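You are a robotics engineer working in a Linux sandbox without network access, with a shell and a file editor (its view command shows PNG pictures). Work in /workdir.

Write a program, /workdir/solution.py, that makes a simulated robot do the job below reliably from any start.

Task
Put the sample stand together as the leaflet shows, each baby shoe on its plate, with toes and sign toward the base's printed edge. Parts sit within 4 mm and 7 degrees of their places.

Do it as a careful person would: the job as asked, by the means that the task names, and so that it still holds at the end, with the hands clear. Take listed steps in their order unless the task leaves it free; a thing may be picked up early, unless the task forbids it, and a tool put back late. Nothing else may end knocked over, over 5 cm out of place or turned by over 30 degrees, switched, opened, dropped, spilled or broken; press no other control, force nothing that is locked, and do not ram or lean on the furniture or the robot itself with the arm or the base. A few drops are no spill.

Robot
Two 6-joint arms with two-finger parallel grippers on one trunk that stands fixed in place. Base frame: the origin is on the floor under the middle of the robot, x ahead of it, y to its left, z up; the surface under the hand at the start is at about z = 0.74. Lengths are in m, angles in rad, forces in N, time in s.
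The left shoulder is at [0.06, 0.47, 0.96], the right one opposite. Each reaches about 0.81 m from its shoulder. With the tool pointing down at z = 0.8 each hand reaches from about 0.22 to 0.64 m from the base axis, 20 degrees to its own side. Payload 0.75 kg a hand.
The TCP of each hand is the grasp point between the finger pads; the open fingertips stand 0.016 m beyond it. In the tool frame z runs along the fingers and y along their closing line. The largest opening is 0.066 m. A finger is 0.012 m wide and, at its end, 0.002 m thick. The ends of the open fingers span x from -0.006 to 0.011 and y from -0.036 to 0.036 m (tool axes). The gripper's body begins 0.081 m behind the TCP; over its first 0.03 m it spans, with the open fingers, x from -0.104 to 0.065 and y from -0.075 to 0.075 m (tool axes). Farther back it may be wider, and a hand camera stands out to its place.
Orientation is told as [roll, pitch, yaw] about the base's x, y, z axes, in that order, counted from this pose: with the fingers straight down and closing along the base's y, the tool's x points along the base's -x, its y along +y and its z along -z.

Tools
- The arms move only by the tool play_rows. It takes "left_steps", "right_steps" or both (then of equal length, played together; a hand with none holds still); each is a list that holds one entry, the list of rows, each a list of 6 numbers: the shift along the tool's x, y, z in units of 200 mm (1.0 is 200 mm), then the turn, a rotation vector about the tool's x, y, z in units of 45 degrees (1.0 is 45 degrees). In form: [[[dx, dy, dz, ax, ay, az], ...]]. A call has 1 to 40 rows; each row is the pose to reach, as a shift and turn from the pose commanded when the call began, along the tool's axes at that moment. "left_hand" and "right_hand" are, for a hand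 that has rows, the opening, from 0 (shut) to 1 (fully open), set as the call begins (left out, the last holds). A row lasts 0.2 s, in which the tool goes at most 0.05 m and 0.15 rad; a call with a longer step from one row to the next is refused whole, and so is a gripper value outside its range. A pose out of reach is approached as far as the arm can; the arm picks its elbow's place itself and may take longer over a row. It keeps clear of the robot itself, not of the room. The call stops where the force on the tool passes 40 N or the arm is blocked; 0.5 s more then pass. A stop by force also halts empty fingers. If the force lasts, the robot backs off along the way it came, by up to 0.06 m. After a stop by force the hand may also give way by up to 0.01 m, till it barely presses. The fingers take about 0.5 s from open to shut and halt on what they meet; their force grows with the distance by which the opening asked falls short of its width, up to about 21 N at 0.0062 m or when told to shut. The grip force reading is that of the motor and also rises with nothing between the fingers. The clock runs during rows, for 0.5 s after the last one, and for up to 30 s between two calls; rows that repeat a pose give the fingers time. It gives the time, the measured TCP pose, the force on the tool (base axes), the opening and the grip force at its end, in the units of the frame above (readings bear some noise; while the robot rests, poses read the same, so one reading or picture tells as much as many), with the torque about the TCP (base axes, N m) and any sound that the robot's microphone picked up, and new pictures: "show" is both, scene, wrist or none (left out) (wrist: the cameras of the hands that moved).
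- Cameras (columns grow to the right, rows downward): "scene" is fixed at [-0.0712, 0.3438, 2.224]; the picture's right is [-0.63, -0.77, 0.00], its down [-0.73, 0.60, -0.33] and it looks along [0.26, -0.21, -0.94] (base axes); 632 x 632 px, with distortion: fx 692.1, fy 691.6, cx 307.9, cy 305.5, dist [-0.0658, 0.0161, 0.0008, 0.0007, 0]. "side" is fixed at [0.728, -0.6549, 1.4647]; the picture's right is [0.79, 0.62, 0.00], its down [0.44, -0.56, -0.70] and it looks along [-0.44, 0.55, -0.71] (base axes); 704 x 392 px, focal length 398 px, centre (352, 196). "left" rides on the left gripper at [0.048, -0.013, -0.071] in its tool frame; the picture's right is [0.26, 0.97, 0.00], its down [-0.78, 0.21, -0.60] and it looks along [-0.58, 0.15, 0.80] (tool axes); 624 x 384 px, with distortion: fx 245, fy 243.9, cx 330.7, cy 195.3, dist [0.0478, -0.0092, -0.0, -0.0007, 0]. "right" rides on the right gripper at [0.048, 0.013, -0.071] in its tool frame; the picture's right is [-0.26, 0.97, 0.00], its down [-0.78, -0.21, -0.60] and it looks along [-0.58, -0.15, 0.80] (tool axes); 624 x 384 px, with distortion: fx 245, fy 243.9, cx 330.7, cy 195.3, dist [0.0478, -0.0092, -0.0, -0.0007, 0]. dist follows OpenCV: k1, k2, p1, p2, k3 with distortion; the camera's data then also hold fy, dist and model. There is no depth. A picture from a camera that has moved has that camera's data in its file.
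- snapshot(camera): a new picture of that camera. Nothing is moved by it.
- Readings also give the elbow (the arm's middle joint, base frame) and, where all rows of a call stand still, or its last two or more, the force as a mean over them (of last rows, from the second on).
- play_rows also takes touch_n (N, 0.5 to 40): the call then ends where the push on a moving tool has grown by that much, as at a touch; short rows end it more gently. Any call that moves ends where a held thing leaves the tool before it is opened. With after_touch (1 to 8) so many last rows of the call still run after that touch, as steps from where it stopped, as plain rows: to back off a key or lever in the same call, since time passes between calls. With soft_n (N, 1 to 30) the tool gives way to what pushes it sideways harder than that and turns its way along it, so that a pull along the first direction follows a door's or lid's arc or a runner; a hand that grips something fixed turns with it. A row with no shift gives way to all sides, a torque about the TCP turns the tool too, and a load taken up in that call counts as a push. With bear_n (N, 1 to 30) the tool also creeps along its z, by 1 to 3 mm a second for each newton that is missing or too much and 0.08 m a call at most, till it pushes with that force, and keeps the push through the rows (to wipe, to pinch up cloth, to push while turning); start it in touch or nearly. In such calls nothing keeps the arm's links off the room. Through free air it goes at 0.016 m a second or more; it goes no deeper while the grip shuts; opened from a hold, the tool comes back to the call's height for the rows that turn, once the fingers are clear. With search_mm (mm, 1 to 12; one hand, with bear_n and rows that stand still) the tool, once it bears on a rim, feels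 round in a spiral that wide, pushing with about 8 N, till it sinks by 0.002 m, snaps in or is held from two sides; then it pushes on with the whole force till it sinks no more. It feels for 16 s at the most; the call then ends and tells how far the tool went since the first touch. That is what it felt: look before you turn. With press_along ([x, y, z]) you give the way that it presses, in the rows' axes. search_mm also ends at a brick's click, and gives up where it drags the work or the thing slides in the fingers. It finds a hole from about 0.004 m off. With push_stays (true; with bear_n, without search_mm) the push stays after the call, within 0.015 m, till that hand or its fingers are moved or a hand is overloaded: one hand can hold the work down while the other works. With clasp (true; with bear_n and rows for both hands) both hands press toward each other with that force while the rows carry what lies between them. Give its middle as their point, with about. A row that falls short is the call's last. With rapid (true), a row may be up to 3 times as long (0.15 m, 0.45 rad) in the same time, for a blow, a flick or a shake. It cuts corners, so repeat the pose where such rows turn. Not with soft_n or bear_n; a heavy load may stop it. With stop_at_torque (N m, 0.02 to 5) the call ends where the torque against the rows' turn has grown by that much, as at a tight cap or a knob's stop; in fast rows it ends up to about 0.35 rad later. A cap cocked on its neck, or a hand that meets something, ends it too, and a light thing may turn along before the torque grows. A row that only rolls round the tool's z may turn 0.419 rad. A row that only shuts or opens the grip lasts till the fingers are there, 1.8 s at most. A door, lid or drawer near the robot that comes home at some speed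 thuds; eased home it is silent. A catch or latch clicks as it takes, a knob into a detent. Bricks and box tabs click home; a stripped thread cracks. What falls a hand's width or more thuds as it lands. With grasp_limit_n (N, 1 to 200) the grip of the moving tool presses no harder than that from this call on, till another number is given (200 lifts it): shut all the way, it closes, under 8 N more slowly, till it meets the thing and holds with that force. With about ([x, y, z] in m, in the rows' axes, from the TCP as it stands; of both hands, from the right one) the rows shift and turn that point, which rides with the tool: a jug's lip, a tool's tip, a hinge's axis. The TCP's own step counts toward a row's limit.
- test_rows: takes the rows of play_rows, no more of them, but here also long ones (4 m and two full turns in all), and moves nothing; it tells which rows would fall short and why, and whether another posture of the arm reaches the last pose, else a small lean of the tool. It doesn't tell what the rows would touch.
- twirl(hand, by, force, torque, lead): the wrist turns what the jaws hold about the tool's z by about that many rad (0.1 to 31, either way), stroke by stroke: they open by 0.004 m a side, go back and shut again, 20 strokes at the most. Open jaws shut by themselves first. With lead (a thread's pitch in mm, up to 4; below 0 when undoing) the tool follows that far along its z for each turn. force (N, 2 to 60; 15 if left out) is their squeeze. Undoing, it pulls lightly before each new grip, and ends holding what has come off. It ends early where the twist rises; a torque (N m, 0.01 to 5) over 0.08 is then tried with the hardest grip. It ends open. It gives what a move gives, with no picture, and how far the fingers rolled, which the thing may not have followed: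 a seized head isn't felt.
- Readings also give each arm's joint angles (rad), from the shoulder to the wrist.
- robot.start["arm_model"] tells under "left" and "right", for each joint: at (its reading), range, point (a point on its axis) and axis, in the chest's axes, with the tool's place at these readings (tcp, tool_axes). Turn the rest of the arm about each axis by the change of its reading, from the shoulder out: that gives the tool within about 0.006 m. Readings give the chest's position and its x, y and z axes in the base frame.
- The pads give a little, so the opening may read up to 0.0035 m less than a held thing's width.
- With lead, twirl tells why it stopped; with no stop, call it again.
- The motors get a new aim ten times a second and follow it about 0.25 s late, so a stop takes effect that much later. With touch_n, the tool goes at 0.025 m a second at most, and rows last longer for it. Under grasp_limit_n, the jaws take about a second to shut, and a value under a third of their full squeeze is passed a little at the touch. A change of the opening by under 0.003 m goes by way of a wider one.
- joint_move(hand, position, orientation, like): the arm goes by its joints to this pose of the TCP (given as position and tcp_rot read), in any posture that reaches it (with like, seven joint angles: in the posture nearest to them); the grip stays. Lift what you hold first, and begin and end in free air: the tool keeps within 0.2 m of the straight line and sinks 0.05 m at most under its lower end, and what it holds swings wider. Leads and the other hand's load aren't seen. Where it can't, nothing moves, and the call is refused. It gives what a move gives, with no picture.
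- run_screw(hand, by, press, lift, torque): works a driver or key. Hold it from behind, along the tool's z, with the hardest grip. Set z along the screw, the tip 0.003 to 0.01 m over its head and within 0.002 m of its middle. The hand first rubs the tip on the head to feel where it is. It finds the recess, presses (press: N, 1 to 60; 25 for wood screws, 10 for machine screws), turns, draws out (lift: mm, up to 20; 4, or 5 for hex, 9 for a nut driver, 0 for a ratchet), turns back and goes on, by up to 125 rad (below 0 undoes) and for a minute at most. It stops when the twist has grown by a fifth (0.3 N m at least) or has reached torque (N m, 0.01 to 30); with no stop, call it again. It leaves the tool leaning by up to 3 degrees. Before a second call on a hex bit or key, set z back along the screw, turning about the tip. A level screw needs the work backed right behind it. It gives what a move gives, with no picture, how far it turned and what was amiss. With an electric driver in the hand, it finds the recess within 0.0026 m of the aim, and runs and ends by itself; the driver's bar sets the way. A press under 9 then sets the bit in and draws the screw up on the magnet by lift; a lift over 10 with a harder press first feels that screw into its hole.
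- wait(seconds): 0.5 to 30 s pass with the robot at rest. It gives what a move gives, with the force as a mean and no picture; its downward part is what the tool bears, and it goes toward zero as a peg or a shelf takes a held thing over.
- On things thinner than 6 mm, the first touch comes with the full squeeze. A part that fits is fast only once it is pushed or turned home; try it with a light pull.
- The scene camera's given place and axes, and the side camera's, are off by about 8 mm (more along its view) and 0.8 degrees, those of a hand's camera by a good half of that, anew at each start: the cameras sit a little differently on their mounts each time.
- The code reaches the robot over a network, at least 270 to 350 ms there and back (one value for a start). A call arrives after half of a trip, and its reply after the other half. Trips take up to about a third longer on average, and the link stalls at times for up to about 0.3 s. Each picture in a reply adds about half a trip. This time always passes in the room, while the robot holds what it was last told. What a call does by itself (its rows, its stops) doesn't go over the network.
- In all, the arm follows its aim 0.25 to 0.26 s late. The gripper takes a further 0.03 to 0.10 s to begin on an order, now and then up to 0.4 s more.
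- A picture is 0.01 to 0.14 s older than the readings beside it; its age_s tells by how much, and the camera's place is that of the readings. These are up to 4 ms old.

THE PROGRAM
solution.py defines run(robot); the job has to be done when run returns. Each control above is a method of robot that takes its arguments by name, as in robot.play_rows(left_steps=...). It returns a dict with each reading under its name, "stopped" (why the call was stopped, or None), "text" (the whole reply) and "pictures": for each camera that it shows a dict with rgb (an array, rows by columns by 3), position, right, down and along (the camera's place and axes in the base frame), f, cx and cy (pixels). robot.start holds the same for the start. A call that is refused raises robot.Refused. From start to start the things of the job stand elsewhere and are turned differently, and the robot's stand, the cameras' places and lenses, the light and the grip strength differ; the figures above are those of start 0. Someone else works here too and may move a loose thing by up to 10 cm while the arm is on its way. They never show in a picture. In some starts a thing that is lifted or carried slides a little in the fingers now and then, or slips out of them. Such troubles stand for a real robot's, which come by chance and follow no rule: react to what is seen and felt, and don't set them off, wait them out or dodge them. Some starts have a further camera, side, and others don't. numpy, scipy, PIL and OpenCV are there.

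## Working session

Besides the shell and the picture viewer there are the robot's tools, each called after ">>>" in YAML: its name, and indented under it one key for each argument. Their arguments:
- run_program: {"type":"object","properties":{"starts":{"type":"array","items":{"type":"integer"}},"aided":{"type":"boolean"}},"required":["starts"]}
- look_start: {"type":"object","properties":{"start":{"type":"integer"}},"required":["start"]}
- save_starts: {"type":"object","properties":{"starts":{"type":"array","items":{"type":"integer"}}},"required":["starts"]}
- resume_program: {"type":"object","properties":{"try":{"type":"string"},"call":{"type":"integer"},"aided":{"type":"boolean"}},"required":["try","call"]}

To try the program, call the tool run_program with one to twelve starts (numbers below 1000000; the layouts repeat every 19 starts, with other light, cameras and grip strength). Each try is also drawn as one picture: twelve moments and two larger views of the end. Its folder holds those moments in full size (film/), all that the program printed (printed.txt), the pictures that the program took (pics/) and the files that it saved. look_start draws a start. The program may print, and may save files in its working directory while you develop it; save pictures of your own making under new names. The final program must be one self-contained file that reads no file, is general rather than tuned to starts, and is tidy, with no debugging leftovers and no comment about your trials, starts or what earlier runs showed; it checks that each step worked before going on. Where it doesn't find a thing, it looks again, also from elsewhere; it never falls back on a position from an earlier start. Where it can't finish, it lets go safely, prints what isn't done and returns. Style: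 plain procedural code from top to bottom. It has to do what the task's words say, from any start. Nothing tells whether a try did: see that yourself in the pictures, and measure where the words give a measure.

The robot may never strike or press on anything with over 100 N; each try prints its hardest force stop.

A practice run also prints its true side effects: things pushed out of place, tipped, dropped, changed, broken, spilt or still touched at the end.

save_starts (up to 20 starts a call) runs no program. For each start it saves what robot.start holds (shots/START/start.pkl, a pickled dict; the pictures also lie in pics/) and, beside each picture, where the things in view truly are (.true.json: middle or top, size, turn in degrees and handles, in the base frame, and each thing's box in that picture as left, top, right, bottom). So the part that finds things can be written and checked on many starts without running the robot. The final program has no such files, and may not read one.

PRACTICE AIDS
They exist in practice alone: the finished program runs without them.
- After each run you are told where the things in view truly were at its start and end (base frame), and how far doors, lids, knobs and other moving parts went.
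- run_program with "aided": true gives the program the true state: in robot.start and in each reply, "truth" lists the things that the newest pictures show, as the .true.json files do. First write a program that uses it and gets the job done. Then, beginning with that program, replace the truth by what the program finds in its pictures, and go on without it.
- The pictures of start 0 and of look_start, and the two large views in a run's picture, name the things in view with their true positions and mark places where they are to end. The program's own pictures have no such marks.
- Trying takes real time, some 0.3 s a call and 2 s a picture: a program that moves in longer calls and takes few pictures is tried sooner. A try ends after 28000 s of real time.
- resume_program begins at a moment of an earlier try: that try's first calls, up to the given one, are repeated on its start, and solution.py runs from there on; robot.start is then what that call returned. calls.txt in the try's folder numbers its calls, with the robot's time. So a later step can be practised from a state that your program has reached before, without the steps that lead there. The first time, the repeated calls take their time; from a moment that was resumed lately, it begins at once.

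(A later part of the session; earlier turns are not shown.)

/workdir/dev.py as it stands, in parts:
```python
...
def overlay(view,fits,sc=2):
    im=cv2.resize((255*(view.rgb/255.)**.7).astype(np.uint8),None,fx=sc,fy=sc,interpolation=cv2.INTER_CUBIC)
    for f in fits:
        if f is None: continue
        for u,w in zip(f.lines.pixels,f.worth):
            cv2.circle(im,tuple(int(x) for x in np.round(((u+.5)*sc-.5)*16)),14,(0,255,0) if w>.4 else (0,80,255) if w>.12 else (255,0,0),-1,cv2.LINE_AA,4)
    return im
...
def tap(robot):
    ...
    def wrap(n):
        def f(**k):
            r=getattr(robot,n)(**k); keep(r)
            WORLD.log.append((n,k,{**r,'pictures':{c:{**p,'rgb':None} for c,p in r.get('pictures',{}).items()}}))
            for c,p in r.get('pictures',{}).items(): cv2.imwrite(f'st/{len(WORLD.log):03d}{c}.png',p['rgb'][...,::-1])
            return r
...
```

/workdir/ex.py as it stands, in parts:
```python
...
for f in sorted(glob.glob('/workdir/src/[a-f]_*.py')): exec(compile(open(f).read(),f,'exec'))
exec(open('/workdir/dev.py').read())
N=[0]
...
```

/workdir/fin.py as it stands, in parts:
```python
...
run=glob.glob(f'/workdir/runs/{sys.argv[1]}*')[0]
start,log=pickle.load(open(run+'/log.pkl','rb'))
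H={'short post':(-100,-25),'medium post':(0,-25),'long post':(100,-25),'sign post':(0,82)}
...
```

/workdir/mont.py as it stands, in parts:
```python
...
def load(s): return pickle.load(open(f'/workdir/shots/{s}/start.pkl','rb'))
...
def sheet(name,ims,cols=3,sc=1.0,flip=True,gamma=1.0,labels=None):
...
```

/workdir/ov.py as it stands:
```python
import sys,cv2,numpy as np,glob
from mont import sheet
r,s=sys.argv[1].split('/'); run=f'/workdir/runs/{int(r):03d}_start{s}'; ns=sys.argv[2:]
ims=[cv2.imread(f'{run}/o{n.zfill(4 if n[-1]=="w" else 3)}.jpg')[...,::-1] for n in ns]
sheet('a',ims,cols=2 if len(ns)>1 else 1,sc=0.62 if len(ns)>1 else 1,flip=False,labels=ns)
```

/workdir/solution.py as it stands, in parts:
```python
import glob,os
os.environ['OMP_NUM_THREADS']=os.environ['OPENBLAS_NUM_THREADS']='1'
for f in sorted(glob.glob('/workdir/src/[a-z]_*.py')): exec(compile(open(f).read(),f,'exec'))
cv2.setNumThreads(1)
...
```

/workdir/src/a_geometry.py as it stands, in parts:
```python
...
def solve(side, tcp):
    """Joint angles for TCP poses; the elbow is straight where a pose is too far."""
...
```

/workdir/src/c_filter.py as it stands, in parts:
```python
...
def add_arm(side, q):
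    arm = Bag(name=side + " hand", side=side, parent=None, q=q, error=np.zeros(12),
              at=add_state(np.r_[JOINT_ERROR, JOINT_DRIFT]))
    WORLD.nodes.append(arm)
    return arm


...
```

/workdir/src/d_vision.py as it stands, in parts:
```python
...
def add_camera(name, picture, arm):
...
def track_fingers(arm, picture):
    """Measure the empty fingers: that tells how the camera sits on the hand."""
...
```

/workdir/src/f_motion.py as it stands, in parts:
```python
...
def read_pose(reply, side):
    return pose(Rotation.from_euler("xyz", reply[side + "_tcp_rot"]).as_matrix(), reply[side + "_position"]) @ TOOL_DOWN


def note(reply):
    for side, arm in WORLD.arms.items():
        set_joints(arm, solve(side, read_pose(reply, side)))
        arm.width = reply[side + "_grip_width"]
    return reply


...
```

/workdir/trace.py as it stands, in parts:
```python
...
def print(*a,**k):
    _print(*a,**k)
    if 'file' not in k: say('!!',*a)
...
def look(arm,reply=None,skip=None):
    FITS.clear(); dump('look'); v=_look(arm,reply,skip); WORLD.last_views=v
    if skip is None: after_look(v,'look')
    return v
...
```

>>> run_program:
  starts: [16,1,3,4,7,12,2,10]
  aided: true

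```text
start 16: the program ran to its end; ended at 324 s after 88 calls; force stops 0; side effects: none; picture: runs/018_start16/film.png
truly, at the start (base frame, m): stand base middle [0.328, 0.088, 0.752], turned -93.0 degrees; short post middle [0.458, 0.526, 0.767], turned -167.0 degrees; shoe plate middle [0.372, 0.546, 0.752], turned -170.0 degrees; yellow baby shoe middle [0.299, -0.23, 0.773], turned -100.0 degrees; medium post middle [0.564, 0.252, 0.787], turned -103.0 degrees; shoe plate middle [0.351, 0.406, 0.752], turned -97.0 degrees; pink baby shoe middle [0.384, -0.362, 0.773], turned -82.0 degrees; long post middle [0.587, 0.35, 0.802], turned -103.0 degrees; shoe plate middle [0.302, 0.306, 0.752], turned -101.0 degrees; light blue baby shoe middle [0.3, -0.137, 0.773], turned -88.0 degrees; sign post middle [0.443, 0.3, 0.831], turned -167.0 degrees; purple sign middle [0.455, -0.166, 0.781], turned -110.0 degrees; shoe strap middle [0.306, -0.232, 0.79], turned to -0.0 degrees (shut 0.0, open 110.0); shoe strap middle [0.391, -0.361, 0.79], turned to -0.0 degrees (shut 0.0, open 110.0); shoe strap middle [0.308, -0.137, 0.79], turned to -0.0 degrees (shut 0.0, open 110.0); sign block middle [0.455, -0.166, 0.749], turned -110.0 degrees
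truly, at the end (base frame, m): stand base middle [0.328, 0.088, 0.752], turned -93.0 degrees; short post middle [0.458, 0.526, 0.767], turned -167.0 degrees; shoe plate middle [0.372, 0.546, 0.752], turned -170.0 degrees; yellow baby shoe middle [0.299, -0.23, 0.773], turned -100.0 degrees; medium post middle [0.564, 0.252, 0.787], turned -103.0 degrees; shoe plate middle [0.351, 0.406, 0.752], turned -97.0 degrees; pink baby shoe middle [0.384, -0.362, 0.773], turned -82.0 degrees; long post middle [0.587, 0.35, 0.802], turned -103.0 degrees; shoe plate middle [0.302, 0.306, 0.752], turned -101.0 degrees; light blue baby shoe middle [0.3, -0.137, 0.773], turned -88.0 degrees; sign post middle [0.41, 0.084, 0.837], turned 87.0 degrees; purple sign middle [0.41, 0.083, 0.951], turned -93.0 degrees; shoe strap middle [0.391, -0.361, 0.79], turned to -0.0 degrees (shut 0.0, open 110.0)
truly, parts that move: shoe strap turns from 0 (shut) to 110 (open) degrees: -0 at the start, -0 to -0 on the way, -0 at the end; shoe strap turns from 0 (shut) to 110 (open) degrees: -0 at the start, -0 to -0 on the way, -0 at the end; shoe strap turns from 0 (shut) to 110 (open) degrees: -0 at the start, -0 to -0 on the way, -0 at the end; shoe strap turns from 0 (shut) to 110 (open) degrees: -0 at the start, -0 to -0 on the way, -0 at the end

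start 1: the program ran to its end; ended at 358 s after 102 calls; force stops 0; side effects: none; picture: runs/018_start1/film.png
truly, at the start (base frame, m): stand base middle [0.339, 0.203, 0.752], turned -93.0 degrees; short post middle [0.504, 0.296, 0.767], turned 8.0 degrees; shoe plate middle [0.282, 0.609, 0.752], turned -74.0 degrees; yellow baby shoe middle [0.359, -0.108, 0.773], turned 55.0 degrees; medium post middle [0.582, 0.389, 0.787], turned -84.0 degrees; shoe plate middle [0.317, 0.507, 0.752], turned -94.0 degrees; pink baby shoe middle [0.374, -0.323, 0.773], turned 95.0 degrees; long post middle [0.571, 0.489, 0.802], turned -84.0 degrees; shoe plate middle [0.39, 0.409, 0.752], turned -89.0 degrees; light blue baby shoe middle [0.54, 0.053, 0.773], turned 1.0 degrees; sign post middle [0.422, 0.721, 0.831], turned -135.0 degrees; purple sign middle [0.519, -0.102, 0.781], turned -123.0 degrees; shoe strap middle [0.353, -0.104, 0.79], turned to -0.0 degrees (shut 0.0, open 110.0); shoe strap middle [0.366, -0.324, 0.79], turned to -0.0 degrees (shut 0.0, open 110.0); sign block middle [0.519, -0.102, 0.749], turned -123.0 degrees; shoe strap middle [0.54, 0.061, 0.79], turned to -0.0 degrees (shut 0.0, open 110.0)
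truly, at the end (base frame, m): stand base middle [0.339, 0.203, 0.752], turned -93.0 degrees; short post middle [0.504, 0.296, 0.767], turned 8.0 degrees; shoe plate middle [0.282, 0.609, 0.752], turned -74.0 degrees; yellow baby shoe middle [0.359, -0.108, 0.773], turned 55.0 degrees; medium post middle [0.582, 0.389, 0.787], turned -84.0 degrees; shoe plate middle [0.317, 0.507, 0.752], turned -94.0 degrees; pink baby shoe middle [0.374, -0.323, 0.773], turned 95.0 degrees; long post middle [0.571, 0.489, 0.802], turned -84.0 degrees; shoe plate middle [0.39, 0.409, 0.752], turned -89.0 degrees; light blue baby shoe middle [0.54, 0.053, 0.773], turned 1.0 degrees; sign post middle [0.421, 0.199, 0.837], turned 87.0 degrees; purple sign middle [0.421, 0.197, 0.951], turned -93.0 degrees; shoe strap middle [0.366, -0.324, 0.79], turned to -0.0 degrees (shut 0.0, open 110.0); post rack middle [0.574, 0.464, 0.75], turned -84.0 degrees
truly, parts that move: shoe strap turns from 0 (shut) to 110 (open) degrees: -0 at the start, -0 to -0 on the way, -0 at the end; shoe strap turns from 0 (shut) to 110 (open) degrees: -0 at the start, -0 to -0 on the way, -0 at the end; shoe strap turns from 0 (shut) to 110 (open) degrees: -0 at the start, -0 to -0 on the way, -0 at the end; shoe strap turns from 0 (shut) to 110 (open) degrees: -0 at the start, -0 to -0 on the way, -0 at the end

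start 3: the program ran to its end; ended at 1239 s after 490 calls; force stops 0; side effects: stand sign is still touched; picture: runs/018_start3/film.png
truly, at the start (base frame, m): stand base middle [0.481, 0.245, 0.752], turned -86.0 degrees; short post middle [0.623, 0.32, 0.767], turned 108.0 degrees; shoe plate middle [0.488, 0.705, 0.752], turned -3.0 degrees; yellow baby shoe middle [0.406, -0.088, 0.773], turned -83.0 degrees; medium post middle [0.599, 0.496, 0.787], turned -86.0 degrees; shoe plate middle [0.427, 0.574, 0.752], turned -87.0 degrees; pink baby shoe middle [0.459, -0.224, 0.773], turned 159.0 degrees; long post middle [0.593, 0.596, 0.802], turned -86.0 degrees; shoe plate middle [0.457, 0.463, 0.752], turned -85.0 degrees; light blue baby shoe middle [0.362, 0.02, 0.773], turned -83.0 degrees; sign post middle [0.759, 0.423, 0.831], turned -13.0 degrees; purple sign middle [0.584, -0.085, 0.781], turned -106.0 degrees; shoe strap middle [0.413, -0.088, 0.79], turned to -0.0 degrees (shut 0.0, open 110.0); shoe strap middle [0.369, 0.021, 0.79], turned to -0.0 degrees (shut 0.0, open 110.0); shoe strap middle [0.456, -0.231, 0.79], turned to -0.0 degrees (shut 0.0, open 110.0); sign block middle [0.584, -0.085, 0.749], turned -106.0 degrees
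truly, at the end (base frame, m): stand base middle [0.481, 0.245, 0.752], turned -86.0 degrees; short post middle [0.623, 0.32, 0.767], turned 108.0 degrees; shoe plate middle [0.488, 0.705, 0.752], turned -3.0 degrees; yellow baby shoe middle [0.406, -0.088, 0.773], turned -83.0 degrees; medium post middle [0.599, 0.496, 0.787], turned -86.0 degrees; shoe plate middle [0.427, 0.574, 0.752], turned -87.0 degrees; pink baby shoe middle [0.459, -0.224, 0.773], turned 159.0 degrees; long post middle [0.593, 0.596, 0.802], turned -86.0 degrees; shoe plate middle [0.457, 0.463, 0.752], turned -85.0 degrees; light blue baby shoe middle [0.362, 0.02, 0.773], turned -83.0 degrees; sign post middle [0.569, 0.165, 0.772], turned 4.0 degrees; purple sign middle [0.559, 0.25, 1.0], turned -85.0 degrees; shoe strap middle [0.369, 0.021, 0.79], turned to -0.0 degrees (shut 0.0, open 110.0); shoe strap middle [0.413, -0.088, 0.79], turned to -0.0 degrees (shut 0.0, open 110.0); post rack middle [0.594, 0.571, 0.75], turned -86.0 degrees; leaflet middle [0.769, -0.016, 0.873], turned -85.0 degrees
truly, parts that move: shoe strap turns from 0 (shut) to 110 (open) degrees: -0 at the start, -0 to -0 on the way, -0 at the end; shoe strap turns from 0 (shut) to 110 (open) degrees: -0 at the start, -0 to -0 on the way, -0 at the end; shoe strap turns from 0 (shut) to 110 (open) degrees: -0 at the start, -0 to -0 on the way, -0 at the end; shoe strap turns from 0 (shut) to 110 (open) degrees: -0 at the start, -0 to -0 on the way, -0 at the end
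sign post: the sign post doesn't go in
sign post: the sign post doesn't go in
sign post: the sign post doesn't go in
sign post: the sign post doesn't go in
sign post: the sign post isn't in its place
sign: the sign post isn't seen where it was
sign: the sign post isn't seen where it was
sign: the sign post isn't seen where it was
sign: the sign post isn't seen where it was
sign: the sign post isn't seen where it was
sign: the sign post isn't seen where it was
sign: the sign post isn't seen where it was
sign: the sign post isn't seen where it was
sign: the sign post isn't seen where it was
sign: the sign post isn't seen where it was
sign: the sign post isn't seen where it was
sign: the sign post isn't seen where it was
sign: the sign post isn't seen where it was
sign: the sign post isn't seen where it was

  File "<string>", line 85, in run
  File "/workdir/src/j_act.py", line 350, in run
    assemble()
    ~~~~~~~~^^
  File "/workdir/src/j_act.py", line 343, in assemble
    bring_home(*easiest(todo))
    ~~~~~~~~~~^^^^^^^^^^^^^^^^
  File "/workdir/src/j_act.py", line 337, in bring_home
    raise Defeat(f"the {part.name} won't come to its place")
<run_path>.Defeat: the sign won't come to its place

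start 4: the program ran to its end; ended at 31 s after 12 calls; force stops 0; side effects: none; picture: runs/018_start4/film.png
truly, at the start (base frame, m): stand base middle [0.513, 0.208, 0.752], turned 173.0 degrees; short post middle [0.568, 0.692, 0.767], turned -108.0 degrees; shoe plate middle [0.412, 0.732, 0.752], turned 93.0 degrees; yellow baby shoe middle [0.434, -0.069, 0.773], turned -86.0 degrees; medium post middle [0.716, 0.478, 0.787], turned -81.0 degrees; shoe plate middle [0.385, 0.581, 0.752], turned 60.0 degrees; pink baby shoe middle [0.449, -0.211, 0.773], turned -135.0 degrees; long post middle [0.7, 0.577, 0.802], turned -81.0 degrees; shoe plate middle [0.552, 0.435, 0.752], turned -95.0 degrees; light blue baby shoe middle [0.386, 0.035, 0.773], turned -85.0 degrees; sign post middle [0.598, 0.589, 0.831], turned 81.0 degrees; purple sign middle [0.596, -0.082, 0.781], turned -80.0 degrees; shoe strap middle [0.441, -0.068, 0.79], turned to -0.0 degrees (shut 0.0, open 110.0); shoe strap middle [0.394, 0.035, 0.79], turned to -0.0 degrees (shut 0.0, open 110.0); shoe strap middle [0.454, -0.217, 0.79], turned to -0.0 degrees (shut 0.0, open 110.0); sign block middle [0.596, -0.082, 0.749], turned -80.0 degrees
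truly, at the end (base frame, m): stand base middle [0.513, 0.208, 0.752], turned 173.0 degrees; short post middle [0.568, 0.692, 0.767], turned -108.0 degrees; shoe plate middle [0.412, 0.732, 0.752], turned 93.0 degrees; yellow baby shoe middle [0.434, -0.069, 0.773], turned -86.0 degrees; medium post middle [0.716, 0.478, 0.787], turned -81.0 degrees; shoe plate middle [0.385, 0.581, 0.752], turned 60.0 degrees; pink baby shoe middle [0.449, -0.211, 0.773], turned -135.0 degrees; long post middle [0.7, 0.577, 0.802], turned -81.0 degrees; shoe plate middle [0.552, 0.435, 0.752], turned -95.0 degrees; light blue baby shoe middle [0.386, 0.035, 0.773], turned -85.0 degrees; sign post middle [0.598, 0.589, 0.831], turned 81.0 degrees; purple sign middle [0.596, -0.082, 0.781], turned -80.0 degrees
truly, parts that move: shoe strap turns from 0 (shut) to 110 (open) degrees: -0 at the start, -0 to -0 on the way, -0 at the end; shoe strap turns from 0 (shut) to 110 (open) degrees: -0 at the start, -0 to -0 on the way, -0 at the end; shoe strap turns from 0 (shut) to 110 (open) degrees: -0 at the start, -0 to -0 on the way, -0 at the end
Traceback (most recent call last):
  File "<string>", line 85, in run
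  File "/workdir/src/j_act.py", line 347, in run
    get_ready(robot)
    ~~~~~~~~~^^^^^^^
  File "/workdir/src/h_look.py", line 137, in get_ready
    raise Trouble(f"the {side} camera doesn't show the fingers")
<run_path>.Trouble: the right camera doesn't show the fingers

start 7: the program ran to its end; ended at 393 s after 107 calls; force stops 0; side effects: none; picture: runs/018_start7/film.png
truly, at the start (base frame, m): stand base middle [0.53, 0.14, 0.752], turned 97.0 degrees; short post middle [0.451, 0.388, 0.767], turned 42.0 degrees; shoe plate middle [0.359, 0.494, 0.752], turned -57.0 degrees; yellow baby shoe middle [0.345, -0.163, 0.773], turned 85.0 degrees; medium post middle [0.532, 0.352, 0.787], turned -89.0 degrees; shoe plate middle [0.372, 0.671, 0.752], turned -90.0 degrees; pink baby shoe middle [0.416, -0.333, 0.773], turned -94.0 degrees; long post middle [0.529, 0.452, 0.802], turned -89.0 degrees; shoe plate middle [0.329, 0.138, 0.752], turned -180.0 degrees; light blue baby shoe middle [0.311, -0.06, 0.773], turned -92.0 degrees; sign post middle [0.733, 0.409, 0.831], turned -29.0 degrees; purple sign middle [0.572, -0.145, 0.781], turned -74.0 degrees; shoe strap middle [0.424, -0.333, 0.79], turned to -0.0 degrees (shut 0.0, open 110.0); shoe strap middle [0.338, -0.162, 0.79], turned to -0.0 degrees (shut 0.0, open 110.0); shoe strap middle [0.318, -0.06, 0.79], turned to -0.0 degrees (shut 0.0, open 110.0); sign block middle [0.572, -0.145, 0.749], turned -74.0 degrees
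truly, at the end (base frame, m): stand base middle [0.53, 0.14, 0.752], turned 97.0 degrees; short post middle [0.451, 0.388, 0.767], turned 42.0 degrees; shoe plate middle [0.359, 0.494, 0.752], turned -57.0 degrees; yellow baby shoe middle [0.345, -0.163, 0.773], turned 85.0 degrees; medium post middle [0.532, 0.352, 0.787], turned -89.0 degrees; shoe plate middle [0.372, 0.671, 0.752], turned -90.0 degrees; pink baby shoe middle [0.416, -0.333, 0.773], turned -94.0 degrees; long post middle [0.529, 0.452, 0.802], turned -89.0 degrees; shoe plate middle [0.329, 0.138, 0.752], turned -180.0 degrees; light blue baby shoe middle [0.311, -0.06, 0.773], turned -92.0 degrees; sign post middle [0.449, 0.13, 0.837], turned -83.0 degrees; purple sign middle [0.449, 0.131, 0.951], turned 97.0 degrees; shoe strap middle [0.424, -0.333, 0.79], turned to -0.0 degrees (shut 0.0, open 110.0); post rack middle [0.53, 0.427, 0.75], turned -89.0 degrees
truly, parts that move: shoe strap turns from 0 (shut) to 110 (open) degrees: -0 at the start, -0 to -0 on the way, -0 at the end; shoe strap turns from 0 (shut) to 110 (open) degrees: -0 at the start, -0 to -0 on the way, -0 at the end; shoe strap turns from 0 (shut) to 110 (open) degrees: -0 at the start, -0 to -0 on the way, -0 at the end; shoe strap turns from 0 (shut) to 110 (open) degrees: -0 at the start, -0 to -0 on the way, -0 at the end

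start 12: the program ran to its end; ended at 30 s after 12 calls; force stops 0; side effects: none; picture: runs/018_start12/film.png
truly, at the start (base frame, m): stand base middle [0.485, 0.173, 0.752], turned -6.0 degrees; short post middle [0.514, 0.373, 0.767], turned 85.0 degrees; shoe plate middle [0.447, 0.696, 0.752], turned -6.0 degrees; yellow baby shoe middle [0.372, -0.123, 0.773], turned -90.0 degrees; medium post middle [0.612, 0.345, 0.787], turned -93.0 degrees; shoe plate middle [0.422, 0.5, 0.752], turned -87.0 degrees; pink baby shoe middle [0.482, -0.271, 0.773], turned 39.0 degrees; long post middle [0.616, 0.445, 0.802], turned -93.0 degrees; shoe plate middle [0.348, 0.353, 0.752], turned -86.0 degrees; light blue baby shoe middle [0.374, -0.017, 0.773], turned -104.0 degrees; sign post middle [0.716, 0.532, 0.831], turned -78.0 degrees; purple sign middle [0.567, -0.07, 0.781], turned -85.0 degrees; shoe strap middle [0.379, -0.123, 0.79], turned to -0.0 degrees (shut 0.0, open 110.0); shoe strap middle [0.477, -0.265, 0.79], turned to -0.0 degrees (shut 0.0, open 110.0); shoe strap middle [0.381, -0.019, 0.79], turned to -0.0 degrees (shut 0.0, open 110.0); sign block middle [0.567, -0.07, 0.749], turned -85.0 degrees
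truly, at the end (base frame, m): stand base middle [0.485, 0.173, 0.752], turned -6.0 degrees; short post middle [0.514, 0.373, 0.767], turned 85.0 degrees; shoe plate middle [0.447, 0.696, 0.752], turned -6.0 degrees; yellow baby shoe middle [0.372, -0.123, 0.773], turned -90.0 degrees; medium post middle [0.612, 0.345, 0.787], turned -93.0 degrees; shoe plate middle [0.422, 0.5, 0.752], turned -87.0 degrees; pink baby shoe middle [0.482, -0.271, 0.773], turned 39.0 degrees; long post middle [0.616, 0.445, 0.802], turned -93.0 degrees; shoe plate middle [0.348, 0.353, 0.752], turned -86.0 degrees; light blue baby shoe middle [0.374, -0.017, 0.773], turned -104.0 degrees; sign post middle [0.716, 0.532, 0.831], turned -78.0 degrees; purple sign middle [0.567, -0.07, 0.781], turned -85.0 degrees; post rack middle [0.615, 0.42, 0.75], turned -93.0 degrees
truly, parts that move: shoe strap turns from 0 (shut) to 110 (open) degrees: -0 at the start, -0 to -0 on the way, -0 at the end; shoe strap turns from 0 (shut) to 110 (open) degrees: -0 at the start, -0 to -0 on the way, -0 at the end; shoe strap turns from 0 (shut) to 110 (open) degrees: -0 at the start, -0 to -0 on the way, -0 at the end; shoe strap turns from 0 (shut) to 110 (open) degrees: -0 at the start, -0 to -0 on the way, -0 at the end
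Traceback (most recent call last):
  File "<string>", line 85, in run
  File "/workdir/src/j_act.py", line 347, in run
    get_ready(robot)
    ~~~~~~~~~^^^^^^^
  File "/workdir/src/h_look.py", line 137, in get_ready
    raise Trouble(f"the {side} camera doesn't show the fingers")
<run_path>.Trouble: the right camera doesn't show the fingers

start 2: the program ran to its end; ended at 10 s after 5 calls; force stops 0; side effects: none; picture: runs/018_start2/film.png
truly, at the start (base frame, m): stand base middle [0.359, 0.325, 0.752], turned -107.0 degrees; short post middle [0.424, 0.58, 0.767], turned -148.0 degrees; shoe plate middle [0.408, 0.854, 0.752], turned 90.0 degrees; yellow baby shoe middle [0.598, 0.17, 0.773], turned 1.0 degrees; medium post middle [0.577, 0.607, 0.787], turned -79.0 degrees; shoe plate middle [0.258, 0.713, 0.752], turned -13.0 degrees; pink baby shoe middle [0.294, -0.159, 0.773], turned -61.0 degrees; long post middle [0.558, 0.705, 0.802], turned -79.0 degrees; shoe plate middle [0.263, 0.561, 0.752], turned -90.0 degrees; light blue baby shoe middle [0.345, -0.026, 0.773], turned -106.0 degrees; sign post middle [0.628, 0.482, 0.831], turned 1.0 degrees; purple sign middle [0.506, 0.009, 0.781], turned -87.0 degrees; shoe strap middle [0.352, -0.028, 0.79], turned to -0.0 degrees (shut 0.0, open 110.0); shoe strap middle [0.301, -0.156, 0.79], turned to -0.0 degrees (shut 0.0, open 110.0); sign block middle [0.506, 0.009, 0.749], turned -87.0 degrees; shoe strap middle [0.598, 0.177, 0.79], turned to -0.0 degrees (shut 0.0, open 110.0)
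truly, at the end (base frame, m): stand base middle [0.359, 0.325, 0.752], turned -107.0 degrees; short post middle [0.424, 0.58, 0.767], turned -148.0 degrees; shoe plate middle [0.408, 0.854, 0.752], turned 90.0 degrees; yellow baby shoe middle [0.598, 0.17, 0.773], turned 1.0 degrees; medium post middle [0.577, 0.607, 0.787], turned -79.0 degrees; shoe plate middle [0.258, 0.713, 0.752], turned -13.0 degrees; pink baby shoe middle [0.294, -0.159, 0.773], turned -61.0 degrees; long post middle [0.558, 0.705, 0.802], turned -79.0 degrees; shoe plate middle [0.263, 0.561, 0.752], turned -90.0 degrees; light blue baby shoe middle [0.345, -0.026, 0.773], turned -106.0 degrees; sign post middle [0.628, 0.482, 0.831], turned 1.0 degrees; purple sign middle [0.506, 0.009, 0.781], turned -87.0 degrees; shoe strap middle [0.352, -0.028, 0.79], turned to -0.0 degrees (shut 0.0, open 110.0); shoe strap middle [0.301, -0.156, 0.79], turned to -0.0 degrees (shut 0.0, open 110.0); sign block middle [0.506, 0.009, 0.749], turned -87.0 degrees; shoe strap middle [0.598, 0.177, 0.79], turned to -0.0 degrees (shut 0.0, open 110.0)
truly, parts that move: shoe strap turns from 0 (shut) to 110 (open) degrees: -0 at the start, -0 to -0 on the way, -0 at the end; shoe strap turns from 0 (shut) to 110 (open) degrees: -0 at the start, -0 to -0 on the way, -0 at the end; shoe strap turns from 0 (shut) to 110 (open) degrees: -0 at the start, -0 to -0 on the way, -0 at the end
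 "/workdir/src/h_look.py", line 129, in get_ready
    glide(arm, [shift(z=max(1.06 - where(arm)[2, 3], 0.001)) @ where(arm)], 0.03)
    ~~~~~^^^^^^^^^^^^^^^^^^^^^^^^^^^^^^^^^^^^^^^^^^^^^^^^^^^^^^^^^^^^^^^^^^^^^^^^
  File "<string>", line 72, in glide
  File "/workdir/src/f_motion.py", line 81, in glide
    raise Trouble(f"the {arm.name} can't reach")
<run_path>.Trouble: the right hand can't reach

start 10: the program ran to its end; ended at 344 s after 105 calls; force stops 0; side effects: none; picture: runs/018_start10/film.png
truly, at the start (base frame, m): stand base middle [0.35, 0.14, 0.752], turned -108.0 degrees; short post middle [0.53, 0.512, 0.767], turned 157.0 degrees; shoe plate middle [0.386, 0.672, 0.752], turned -127.0 degrees; yellow baby shoe middle [0.316, -0.161, 0.773], turned -72.0 degrees; medium post middle [0.585, 0.28, 0.787], turned -101.0 degrees; shoe plate middle [0.303, 0.512, 0.752], turned 23.0 degrees; pink baby shoe middle [0.374, -0.346, 0.773], turned -177.0 degrees; long post middle [0.603, 0.378, 0.802], turned -101.0 degrees; shoe plate middle [0.309, 0.376, 0.752], turned -100.0 degrees; light blue baby shoe middle [0.554, 0.03, 0.773], turned 9.0 degrees; sign post middle [0.472, 0.351, 0.831], turned 98.0 degrees; purple sign middle [0.52, -0.18, 0.781], turned -84.0 degrees; shoe strap middle [0.323, -0.159, 0.79], turned to -0.0 degrees (shut 0.0, open 110.0); shoe strap middle [0.374, -0.353, 0.79], turned to -0.0 degrees (shut 0.0, open 110.0); sign block middle [0.52, -0.18, 0.749], turned -84.0 degrees; shoe strap middle [0.553, 0.037, 0.79], turned to -0.0 degrees (shut 0.0, open 110.0)
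truly, at the end (base frame, m): stand base middle [0.35, 0.14, 0.752], turned -108.0 degrees; short post middle [0.53, 0.512, 0.767], turned 157.0 degrees; shoe plate middle [0.386, 0.672, 0.752], turned -127.0 degrees; yellow baby shoe middle [0.316, -0.161, 0.773], turned -72.0 degrees; medium post middle [0.585, 0.28, 0.787], turned -101.0 degrees; shoe plate middle [0.303, 0.512, 0.752], turned 23.0 degrees; pink baby shoe middle [0.374, -0.346, 0.773], turned -177.0 degrees; long post middle [0.603, 0.378, 0.802], turned -101.0 degrees; shoe plate middle [0.309, 0.376, 0.752], turned -100.0 degrees; light blue baby shoe middle [0.554, 0.03, 0.773], turned 9.0 degrees; sign post middle [0.427, 0.114, 0.837], turned -108.0 degrees; purple sign middle [0.427, 0.112, 0.951], turned -109.0 degrees; shoe strap middle [0.374, -0.353, 0.79], turned to -0.0 degrees (shut 0.0, open 110.0)
truly, parts that move: shoe strap turns from 0 (shut) to 110 (open) degrees: -0 at the start, -0 to -0 on the way, -0 at the end; shoe strap turns from 0 (shut) to 110 (open) degrees: -0 at the start, -0 to -0 on the way, -0 at the end; shoe strap turns from 0 (shut) to 110 (open) degrees: -0 at the start, -0 to -0 on the way, -0 at the end; shoe strap turns from 0 (shut) to 110 (open) degrees: -0 at the start, -0 to -0 on the way, -0 at the end
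```

```bash
cd /workdir; sed -n 1,42p runs/018_start3/trace.txt | cut -c1-200; grep -n -A4 "isn't in its\|seated" runs/018_start3/trace.txt | head -30 | cut -c1-200; tail -qn1 runs/018_start*/trace.txt
```

```text
#32 FOUND base 0.75 7/-1; leaflet 0.83 20/-0; sign 0.64 6/-1; block 0.00 6/-1; yellow shoe 0.52 4/0; pink shoe 0.52 5/-0; blue shoe 0.55 4/-0; low plate 0.73 9/-0; middle plate 0.66 10/0; high plate 0
#32 pick left hand sign post grip (0,0,135)p60s0.0
  #33 look w35.9 | sign p T86/21 (-1,-3,0)y-51t0
#33 pick left hand sign post grip (0,0,100)p50s0.0
  #34 look w35.9 | sign p T44/2 (-2,-4,0)y-51t0
  #35 look w35.9 | sign p T43/1 (-3,-5,0)y-52t0
  #36 look w35.9 | sign p T39/2 (-3,-5,0)y-52t0
  #41 hold MOVED[-0.3 -0.2 -0.5 -1.4  7.4  2.5] w21.2 | sign p T82/17 (-11,-8,3)y-53t1 | base - (7,-2,-0)y-1t0
#41 set_in left hand sign post 1
  #42 hold w21.2 | sign p T85/3 (-15,-4,2)y-54t0 | base - (7,-2,-0)y-1t0
  #43 hold w21.2 | sign p T85/1 (-15,-5,3)y-53t8 | base T94/1 (6,-2,-0)y-1t0
  #44 hold w21.2 | sign p T84/1 (-15,-5,2)y-54t8 | base T94/0 (6,-2,-0)y-1t0
    #50 at [-5.3  5.8 -0.2 -1.5 -0.6 21.9] miss [-0.3  0.3 -4.5]
    #51 at [-5.   5.9 -0.4 -0.1  5.1 21.7] miss [-2.6 -1.  -5.8]
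    #52 at [-4.6  6.  -0.4 -0.2  6.3 21.3] miss [-3.8 -0.3 -7. ]
#53 watch left hand sign post [568.8 247.5 763.9] base
   watched True
  #56 hold w21.0 | sign p F2/0,T79/3 (-14,-4,2)y-54t9 | base T76/5,- (6,-2,-0)y-1t0
  #58 hold w21.0 | sign p F6/0,T79/2 (-16,-4,-0)y-54t7 | base T76/2,T91/0 (6,-2,-0)y-0t0
  #60 hold MOVED[ 2.1  0.2 -0.  -0.1 -8.  -4.7] w21.0 | sign p T37/7,T41/1 (-3,-4,-4)y-54t7 | base T73/0,T94/0 (6,-2,-0)y-0t0
    #63 at [ 5.8 -5.7 -0.1  2.1  1.4 19. ] miss [ 0.9 -0.  -1.4]
    #64 at [ 5.8 -5.5 -0.3 -1.  -1.9 17.6] miss [ 0.3  0.9 -1.6]
    #65 at [ 6.  -5.7 -0.2 -1.  -0.4 16.4] miss [-0.  -0.1 -1.8]
    #66 at [ 0.5  0.4 -0.3 -1.   1.7 14.5] miss [-0.8 -0.3 -3.5]
    #67 at [ 0.8  0.4 -0.5 -0.3  3.6 14.7] miss [-2.   0.3 -6.1]
  #69 hold w21.0 | sign p T42/0,T40/0 (-3,-4,-4)y-54t1 | base T78/0,T94/0 (6,-2,-0)y-0t0
  #72 hold w21.0 | sign p T38/0,T42/1 (-2,-4,-3)y-54t8 | base T79/0,- (6,-2,-0)y-0t0
  #74 hold w21.0 | sign p T39/0,T42/1 (-3,-3,-3)y-54t8 | base T78/0,- (6,-2,-0)y-0t0
    #80 at [ 5.7  5.6  0.  -1.9  3.6 18.8] miss [-1.   0.5 -1.3]
    #81 at [ 5.7  5.7  0.2  1.2 -1.8 16.9] miss [-0.4 -0.9 -0.9]
    #82 at [ 5.8  5.9 -0.1  1.2 -1.1 16.9] miss [-0.1  0.1 -2.3]
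    #83 at [ 0.6 -0.3 -0.   1.8  3.6 16.2] miss [-2.5  1.1 -5.1]
    #84 at [ 0.7  0.  -0.4  2.5  3.7 16.1] miss [-2.5  2.3 -5.8]
  #86 hold w21.0 | sign p T42/0,T42/0 (-3,-3,-4)y-55t1 | base T77/0,T92/0 (6,-2,-0)y-0t0
  #89 hold MOVED[-0.6 -0.  -0.2 -0.1  9.7 -5.8] w21.0 | sign p F27/1,T88/6 (-15,-5,-8)y-55t8 | base T78/0,T93/0 (6,-2,-0)y-0t0
  #91 hold w21.0 | sign p F7/2,T86/0 (-16,-5,-7)y-55t9 | base T77/2,T94/0 (6,-2,-0)y-0t0
    #96 at [-5.6 -5.3  0.2  1.8 -2.3 16.5] miss [-0.6 -0.7  0.9]
    #97 at [-5.8 -5.6 -0.  -2.1  3.5 16.7] miss [-1.   0.7 -0.7]
    #98 at [-5.5 -5.5 -0.3 -0.4  1.7 15.3] miss [ 0.5  2.1 -0.9]
    #99 at [-0.   0.5 -0.  -1.7  0.  11.4] miss [ 0.  -0.8 -0.4]
    #100 at [ 0.5  0.2 -0.3  0.1  1.6  8.9] miss [-0.6  0.5 -3.6]
    #101 at [ 0.8  0.5 -0.7 -0.2  3.   8.9] miss [-1.5  0.7 -6.1]
167:!! sign post: the sign post isn't in its place
168-#318 recover sign post
169-#318 pick left hand sign post grip (0,0,100)p30s0.0
170-  #321 look w35.9 | sign p T43/5 (-1,-3,-13)y-88t8 | base T84/1 (7,-2,-1)y-0t0
171-  #322 look w35.9 | sign p T39/0 (-1,-3,-13)y-88t8 | base T84/0 (7,-2,-1)y-0t0
--
197:   seated [ 4.   1.4  0.5 -0.3 -0.5  3.2]
198-#371 pick right hand sign grip (20,0,52)p50s0.0
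199-  #373 look w29.7 | sign T68/0 (-2,-2,1)y-1t0
200-  #374 look w29.7 | sign T67/1 (-2,-2,1)y-1t0
201-  #375 look w29.7 | sign T71/1 (-2,-2,1)y-1t0
real 413 cpu 37 MB 528
real 407 cpu 38 MB 526
real 32 cpu 1 MB 112
real 381 cpu 37 MB 526
real 11 cpu 1 MB 111
real 1499 cpu 76 MB 527
real 33 cpu 1 MB 112
real 437 cpu 42 MB 528
```

```bash
cd /workdir; python3 - <<'E'
import cv2,glob
from mont import sheet
ims=[];lab=[]
for s in (4,12):
    fs=sorted(glob.glob(f'runs/018_start{s}/st/*.png'))
    for f in [fs[1],fs[-6],fs[-1]]: ims.append(cv2.imread(f)[...,::-1]); lab.append(f'{s} '+f[-12:-4])
sheet('a',ims,cols=3,sc=0.85,labels=lab)
E
```

```text
(no output)
```

View /workdir/v/a.png

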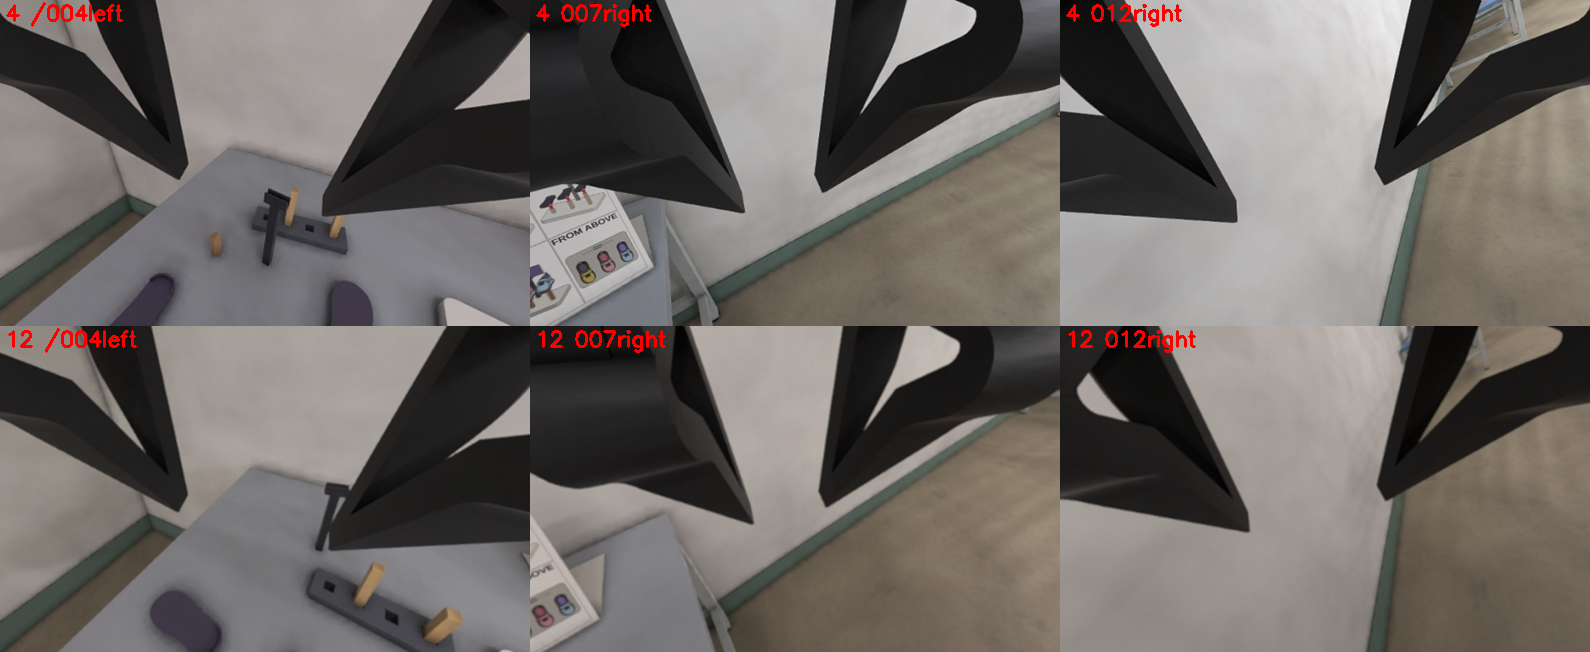

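```bash
cd /workdir; cat > ld.py <<'E'
import glob,os
os.environ['OMP_NUM_THREADS']=os.environ['OPENBLAS_NUM_THREADS']='1'
for f in sorted(glob.glob('/workdir/src/[a-z]_*.py')): exec(compile(open(f).read(),f,'exec'))
exec(open('/workdir/dev.py').read())
from mont import sheet
def open_run(r,s):
    global RUN,START,LOGS
    RUN=f'/workdir/runs/{r:03d}_start{s}'; START,LOGS=pickle.load(open(RUN+'/log.pkl','rb'))
    WORLD.cov,WORLD.nodes,WORLD.arms,WORLD.cameras,WORLD.things,WORLD.unknown=np.zeros((0,0)),[],{},{},{},[]
    for side in SIDES:
        arm=WORLD.arms[side]=add_arm(side,solve(side,read_pose(START,side)))
        arm.camera,arm.lag=add_camera(side,START['pictures'][side],arm),JOINT_LAG.copy(); arm.width,arm.near,arm.watched=START[side+'_grip_width'],False,False
def reply(k):
    r=dict(LOGS[k-1][2]); r['pictures']={c:{**p,'rgb':np.ascontiguousarray(cv2.imread(f'{RUN}/st/{k:03d}{c}.png')[...,::-1])} for c,p in r['pictures'].items()}; return r
def load_state(k,tag='look'):
    d=pickle.load(open(f'{RUN}/st/{k:03d}{tag}.pkl','rb')); rays={n:c.rays for n,c in WORLD.cameras.items()}
    nodes=[Bag(**n) for n in d['nodes']]; by={n.name:n for n in nodes}
    for n in nodes:
        for a,v in list(vars(n).items()):
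            if isinstance(v,tuple) and len(v)==2 and v[0]=='@': setattr(n,a,by[v[1]])
        if hasattr(n,'grip'): n.grip=Bag(**n.grip)
        if hasattr(n,'kind'): n.shape=SHAPES[n.kind]; n.fit=None
        if n.name in rays: n.rays=rays[n.name]
    WORLD.nodes,WORLD.cov,WORLD.unknown,WORLD.table_spots=nodes,d['cov'],d['unknown'],d['spots']
    WORLD.arms={n.side:n for n in nodes if n.side}; WORLD.things={n.name:n for n in nodes if hasattr(n,'kind')}; WORLD.cameras={n.name:n for n in nodes if n.name in rays}
def truth_at(k):
    T={}
    for n,a,r in LOGS[:k]:
        for name in {t['name'] for t in r.get('truth',[])}: T[name]=[t for t in r['truth'] if t['name']==name]
    return [t for v in T.values() for t in v]
E
cat > t8.py <<'E'
exec(open('/workdir/ld.py').read())
_f=fit_lines; ims=[]
def fit_lines(v,l,c):
    f=_f(v,l,c); print(f'  {f.support:.2f} {f.surprise:.0f}',f.twist*U); ims.append(overlay(v,[f])); return f
for s in (4,12,3,1):
    open_run(18,s); print(s)
    for k in range(1,13):
        r=reply(k)
        if 'left_position' not in r: break
        note(r)
        for c,p in r['pictures'].items():
            if LOGS[k-1][1].get(c+'_hand') is not None: print(k,c,WORLD.arms[c].width,end=''); track_fingers(WORLD.arms[c],p)
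sheet('a',[ims[k] for k in (2,3,10,11)],cols=2,sc=.62)
E
python3 t8.py
```

```text
4
3 left 0.035  0.66 2 [ 0.2 -0.3  0.8 -1.1 -0.8 -1.8]
4 left 0.0661  0.81 0 [ 0.   0.   0.   0.   0.  -0.1]
7 right 0.0349  0.24 1 [-0.   0.1 -0.3  1.5 -0.9 -1.4]
8 right 0.066  0.27 1 [-0.1  0.1 -0.3  1.5 -0.9 -1.4]
9 right 0.035  0.22 1 [-0.   0.1 -0.3  1.3 -0.9 -1.2]
10 right 0.066  0.26 1 [-0.1  0.1 -0.3  1.4 -0.9 -1.4]
11 right 0.0351  0.24 1 [-0.   0.1 -0.3  1.2 -0.9 -1. ]
12 right 0.0659  0.25 1 [-0.1  0.1 -0.3  1.5 -0.9 -1.5]
12
3 left 0.0351  0.68 4 [ 0.9 -0.1  0.6  2.5 -2.3 -3.2]
4 left 0.0659  0.72 2 [ 0.1  0.   0.   0.3 -0.1 -0.6]
7 right 0.0349  0.23 2 [-0.1 -0.5  0.3 -4.2 -5.2  1.1]
8 right 0.0659  0.30 3 [-0.1 -0.5  0.4 -4.2 -5.2  1.1]
9 right 0.0351  0.25 3 [-0.2 -0.5  0.3 -4.4 -5.3  1.6]
10 right 0.0659  0.29 3 [-0.1 -0.5  0.4 -4.1 -5.2  1.1]
11 right 0.035  0.23 3 [-0.1 -0.5  0.4 -4.3 -5.2  1.3]
12 right 0.0659  0.27 2 [-0.1 -0.4  0.4 -4.2 -5.2  1.1]
3
3 left 0.0349  0.59 15 [-0.7 -0.1 -1.8 -1.5 -2.8 -7. ]
4 left 0.0659  0.44 11 [ 0.  -0.1  0.4 -0.4 -0.6  0.8]
7 right 0.0351  0.43 5 [ 0.2 -0.1  1.1  3.2  1.  -2.3]
8 right 0.0661  0.37 5 [-0.1 -0.  -0.3 -0.2  0.3  0.5]
1
3 left 0.0348  0.75 2 [ 0.3 -0.4  0.2 -5.2 -0.4 -0.5]
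4 left 0.0658  0.80 0 [ 0. -0. -0. -0.  0. -0.]
7 right 0.0351  0.52 2 [-0.2 -0.   0.2 -3.1  1.2  8.5]
8 right 0.066  0.59 1 [-0.   0.   0.1  0.2  0.  -0.3]
```

View /workdir/v/a.png

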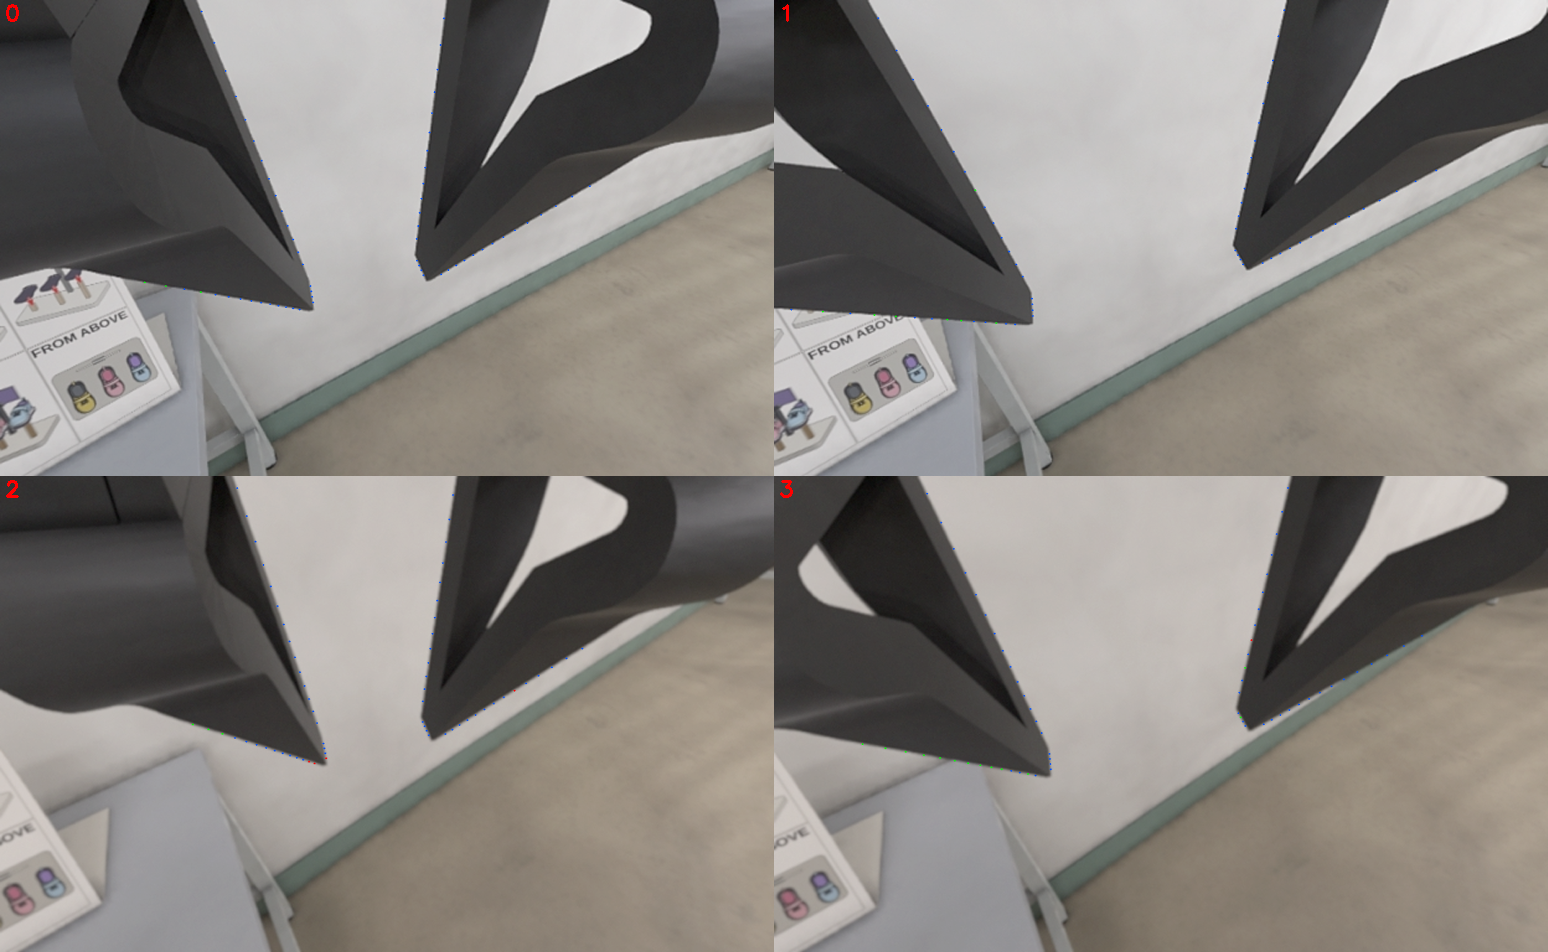

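```bash
cd /workdir; python3 ov.py 18/3 33 34 36 41; cat > t8.py <<'E'
exec(open('/workdir/ld.py').read())
for s in (16,1,3,7,10):
    open_run(18,s); w0={c:WORLD.cameras[c].white.copy() for c in SIDES}
    k=[int(f[-11:-8]) for f in sorted(glob.glob(RUN+'/st/*look.pkl'))]; load_state(k[-1])
    for c in SIDES:
        fs=sorted(glob.glob(f'{RUN}/st/*{c}.png'))[2:7]
        px=np.vstack([cv2.imread(f)[::3,::3,::-1].reshape(-1,3) for f in fs]).astype(float); g=px.sum(1); w=WORLD.cameras[c].white
        lv=lambda x:(lambda l:np.array([l[0]-l[1],l[2]-l[1],l[1]])*100)(np.log((x+8)/(w+8)))
        print(s,c,w,'start',lv(w0[c]),*[lv(np.median(px[g>=np.percentile(g,p)],0)) for p in (80,90,97)])
E
python3 t8.py
```

```text
16 left [231.2 224.  227. ] start [ -0.8   3.2 -29.3] [ 0.2  0.1 -9. ] [-0.   0.  -2.2] [ 0.2 -0.5  3.8]
16 right [149. 140. 139.] start [ 0.9 -0.7 -4.1] [ 0.7 -0.6  8.4] [ 0.5 -1.1 12.1] [ 0.6 -1.6 19.6]
1 left [201.5 200.  197. ] start [  0.5  -0.3 -20.8] [ -1.3   3.2 -21.4] [ 0.7  1.  -2.4] [0.2 1.  3.8]
1 right [168.2 172.  172.5] start [ 5.  -1.4 -4.5] [ 0.4 -1.4 -2.8] [ 0.5 -0.8  2.7] [ 0.6 -0.8  8.5]
3 left [161.2 164.5 168.8] start [  1.1   0.6 -29.1] [  2.6   3.5 -16.7] [0.7 1.  0.9] [0.8 0.2 8.6]
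3 right [151. 151. 154.] start [ 1.3  2.1 -7.2] [ 0.7 -0.6 -4.5] [ 0.6 -0.1  3.7] [ 0.  -0.2 10.7]
7 left [177. 169. 165.] start [  0.7  -0.7 -27.8] [ -1.   3. -22.] [ 0.7 -0.1 -2.9] [0.9 0.6 3.3]
7 right [142.  137.  133.5] start [ 2.2  1.  -4.9] [ 1.5  0.3 -3.5] [1.7 0.5 5.4] [ 1.3  1.2 12.9]
10 left [194.5 185.5 185.5] start [ -0.1  -1.3 -22.8] [  0.2   1.8 -17.2] [-0.1  0.5  1.3] [-0.4 -0.5  8.7]
10 right [161.  155.  161.5] start [  3.    1.3 -21.9] [ 1.4 -0.1 -4.4] [ 1.6 -0.4  2.4] [ 0.8 -1.1  8.2]
```

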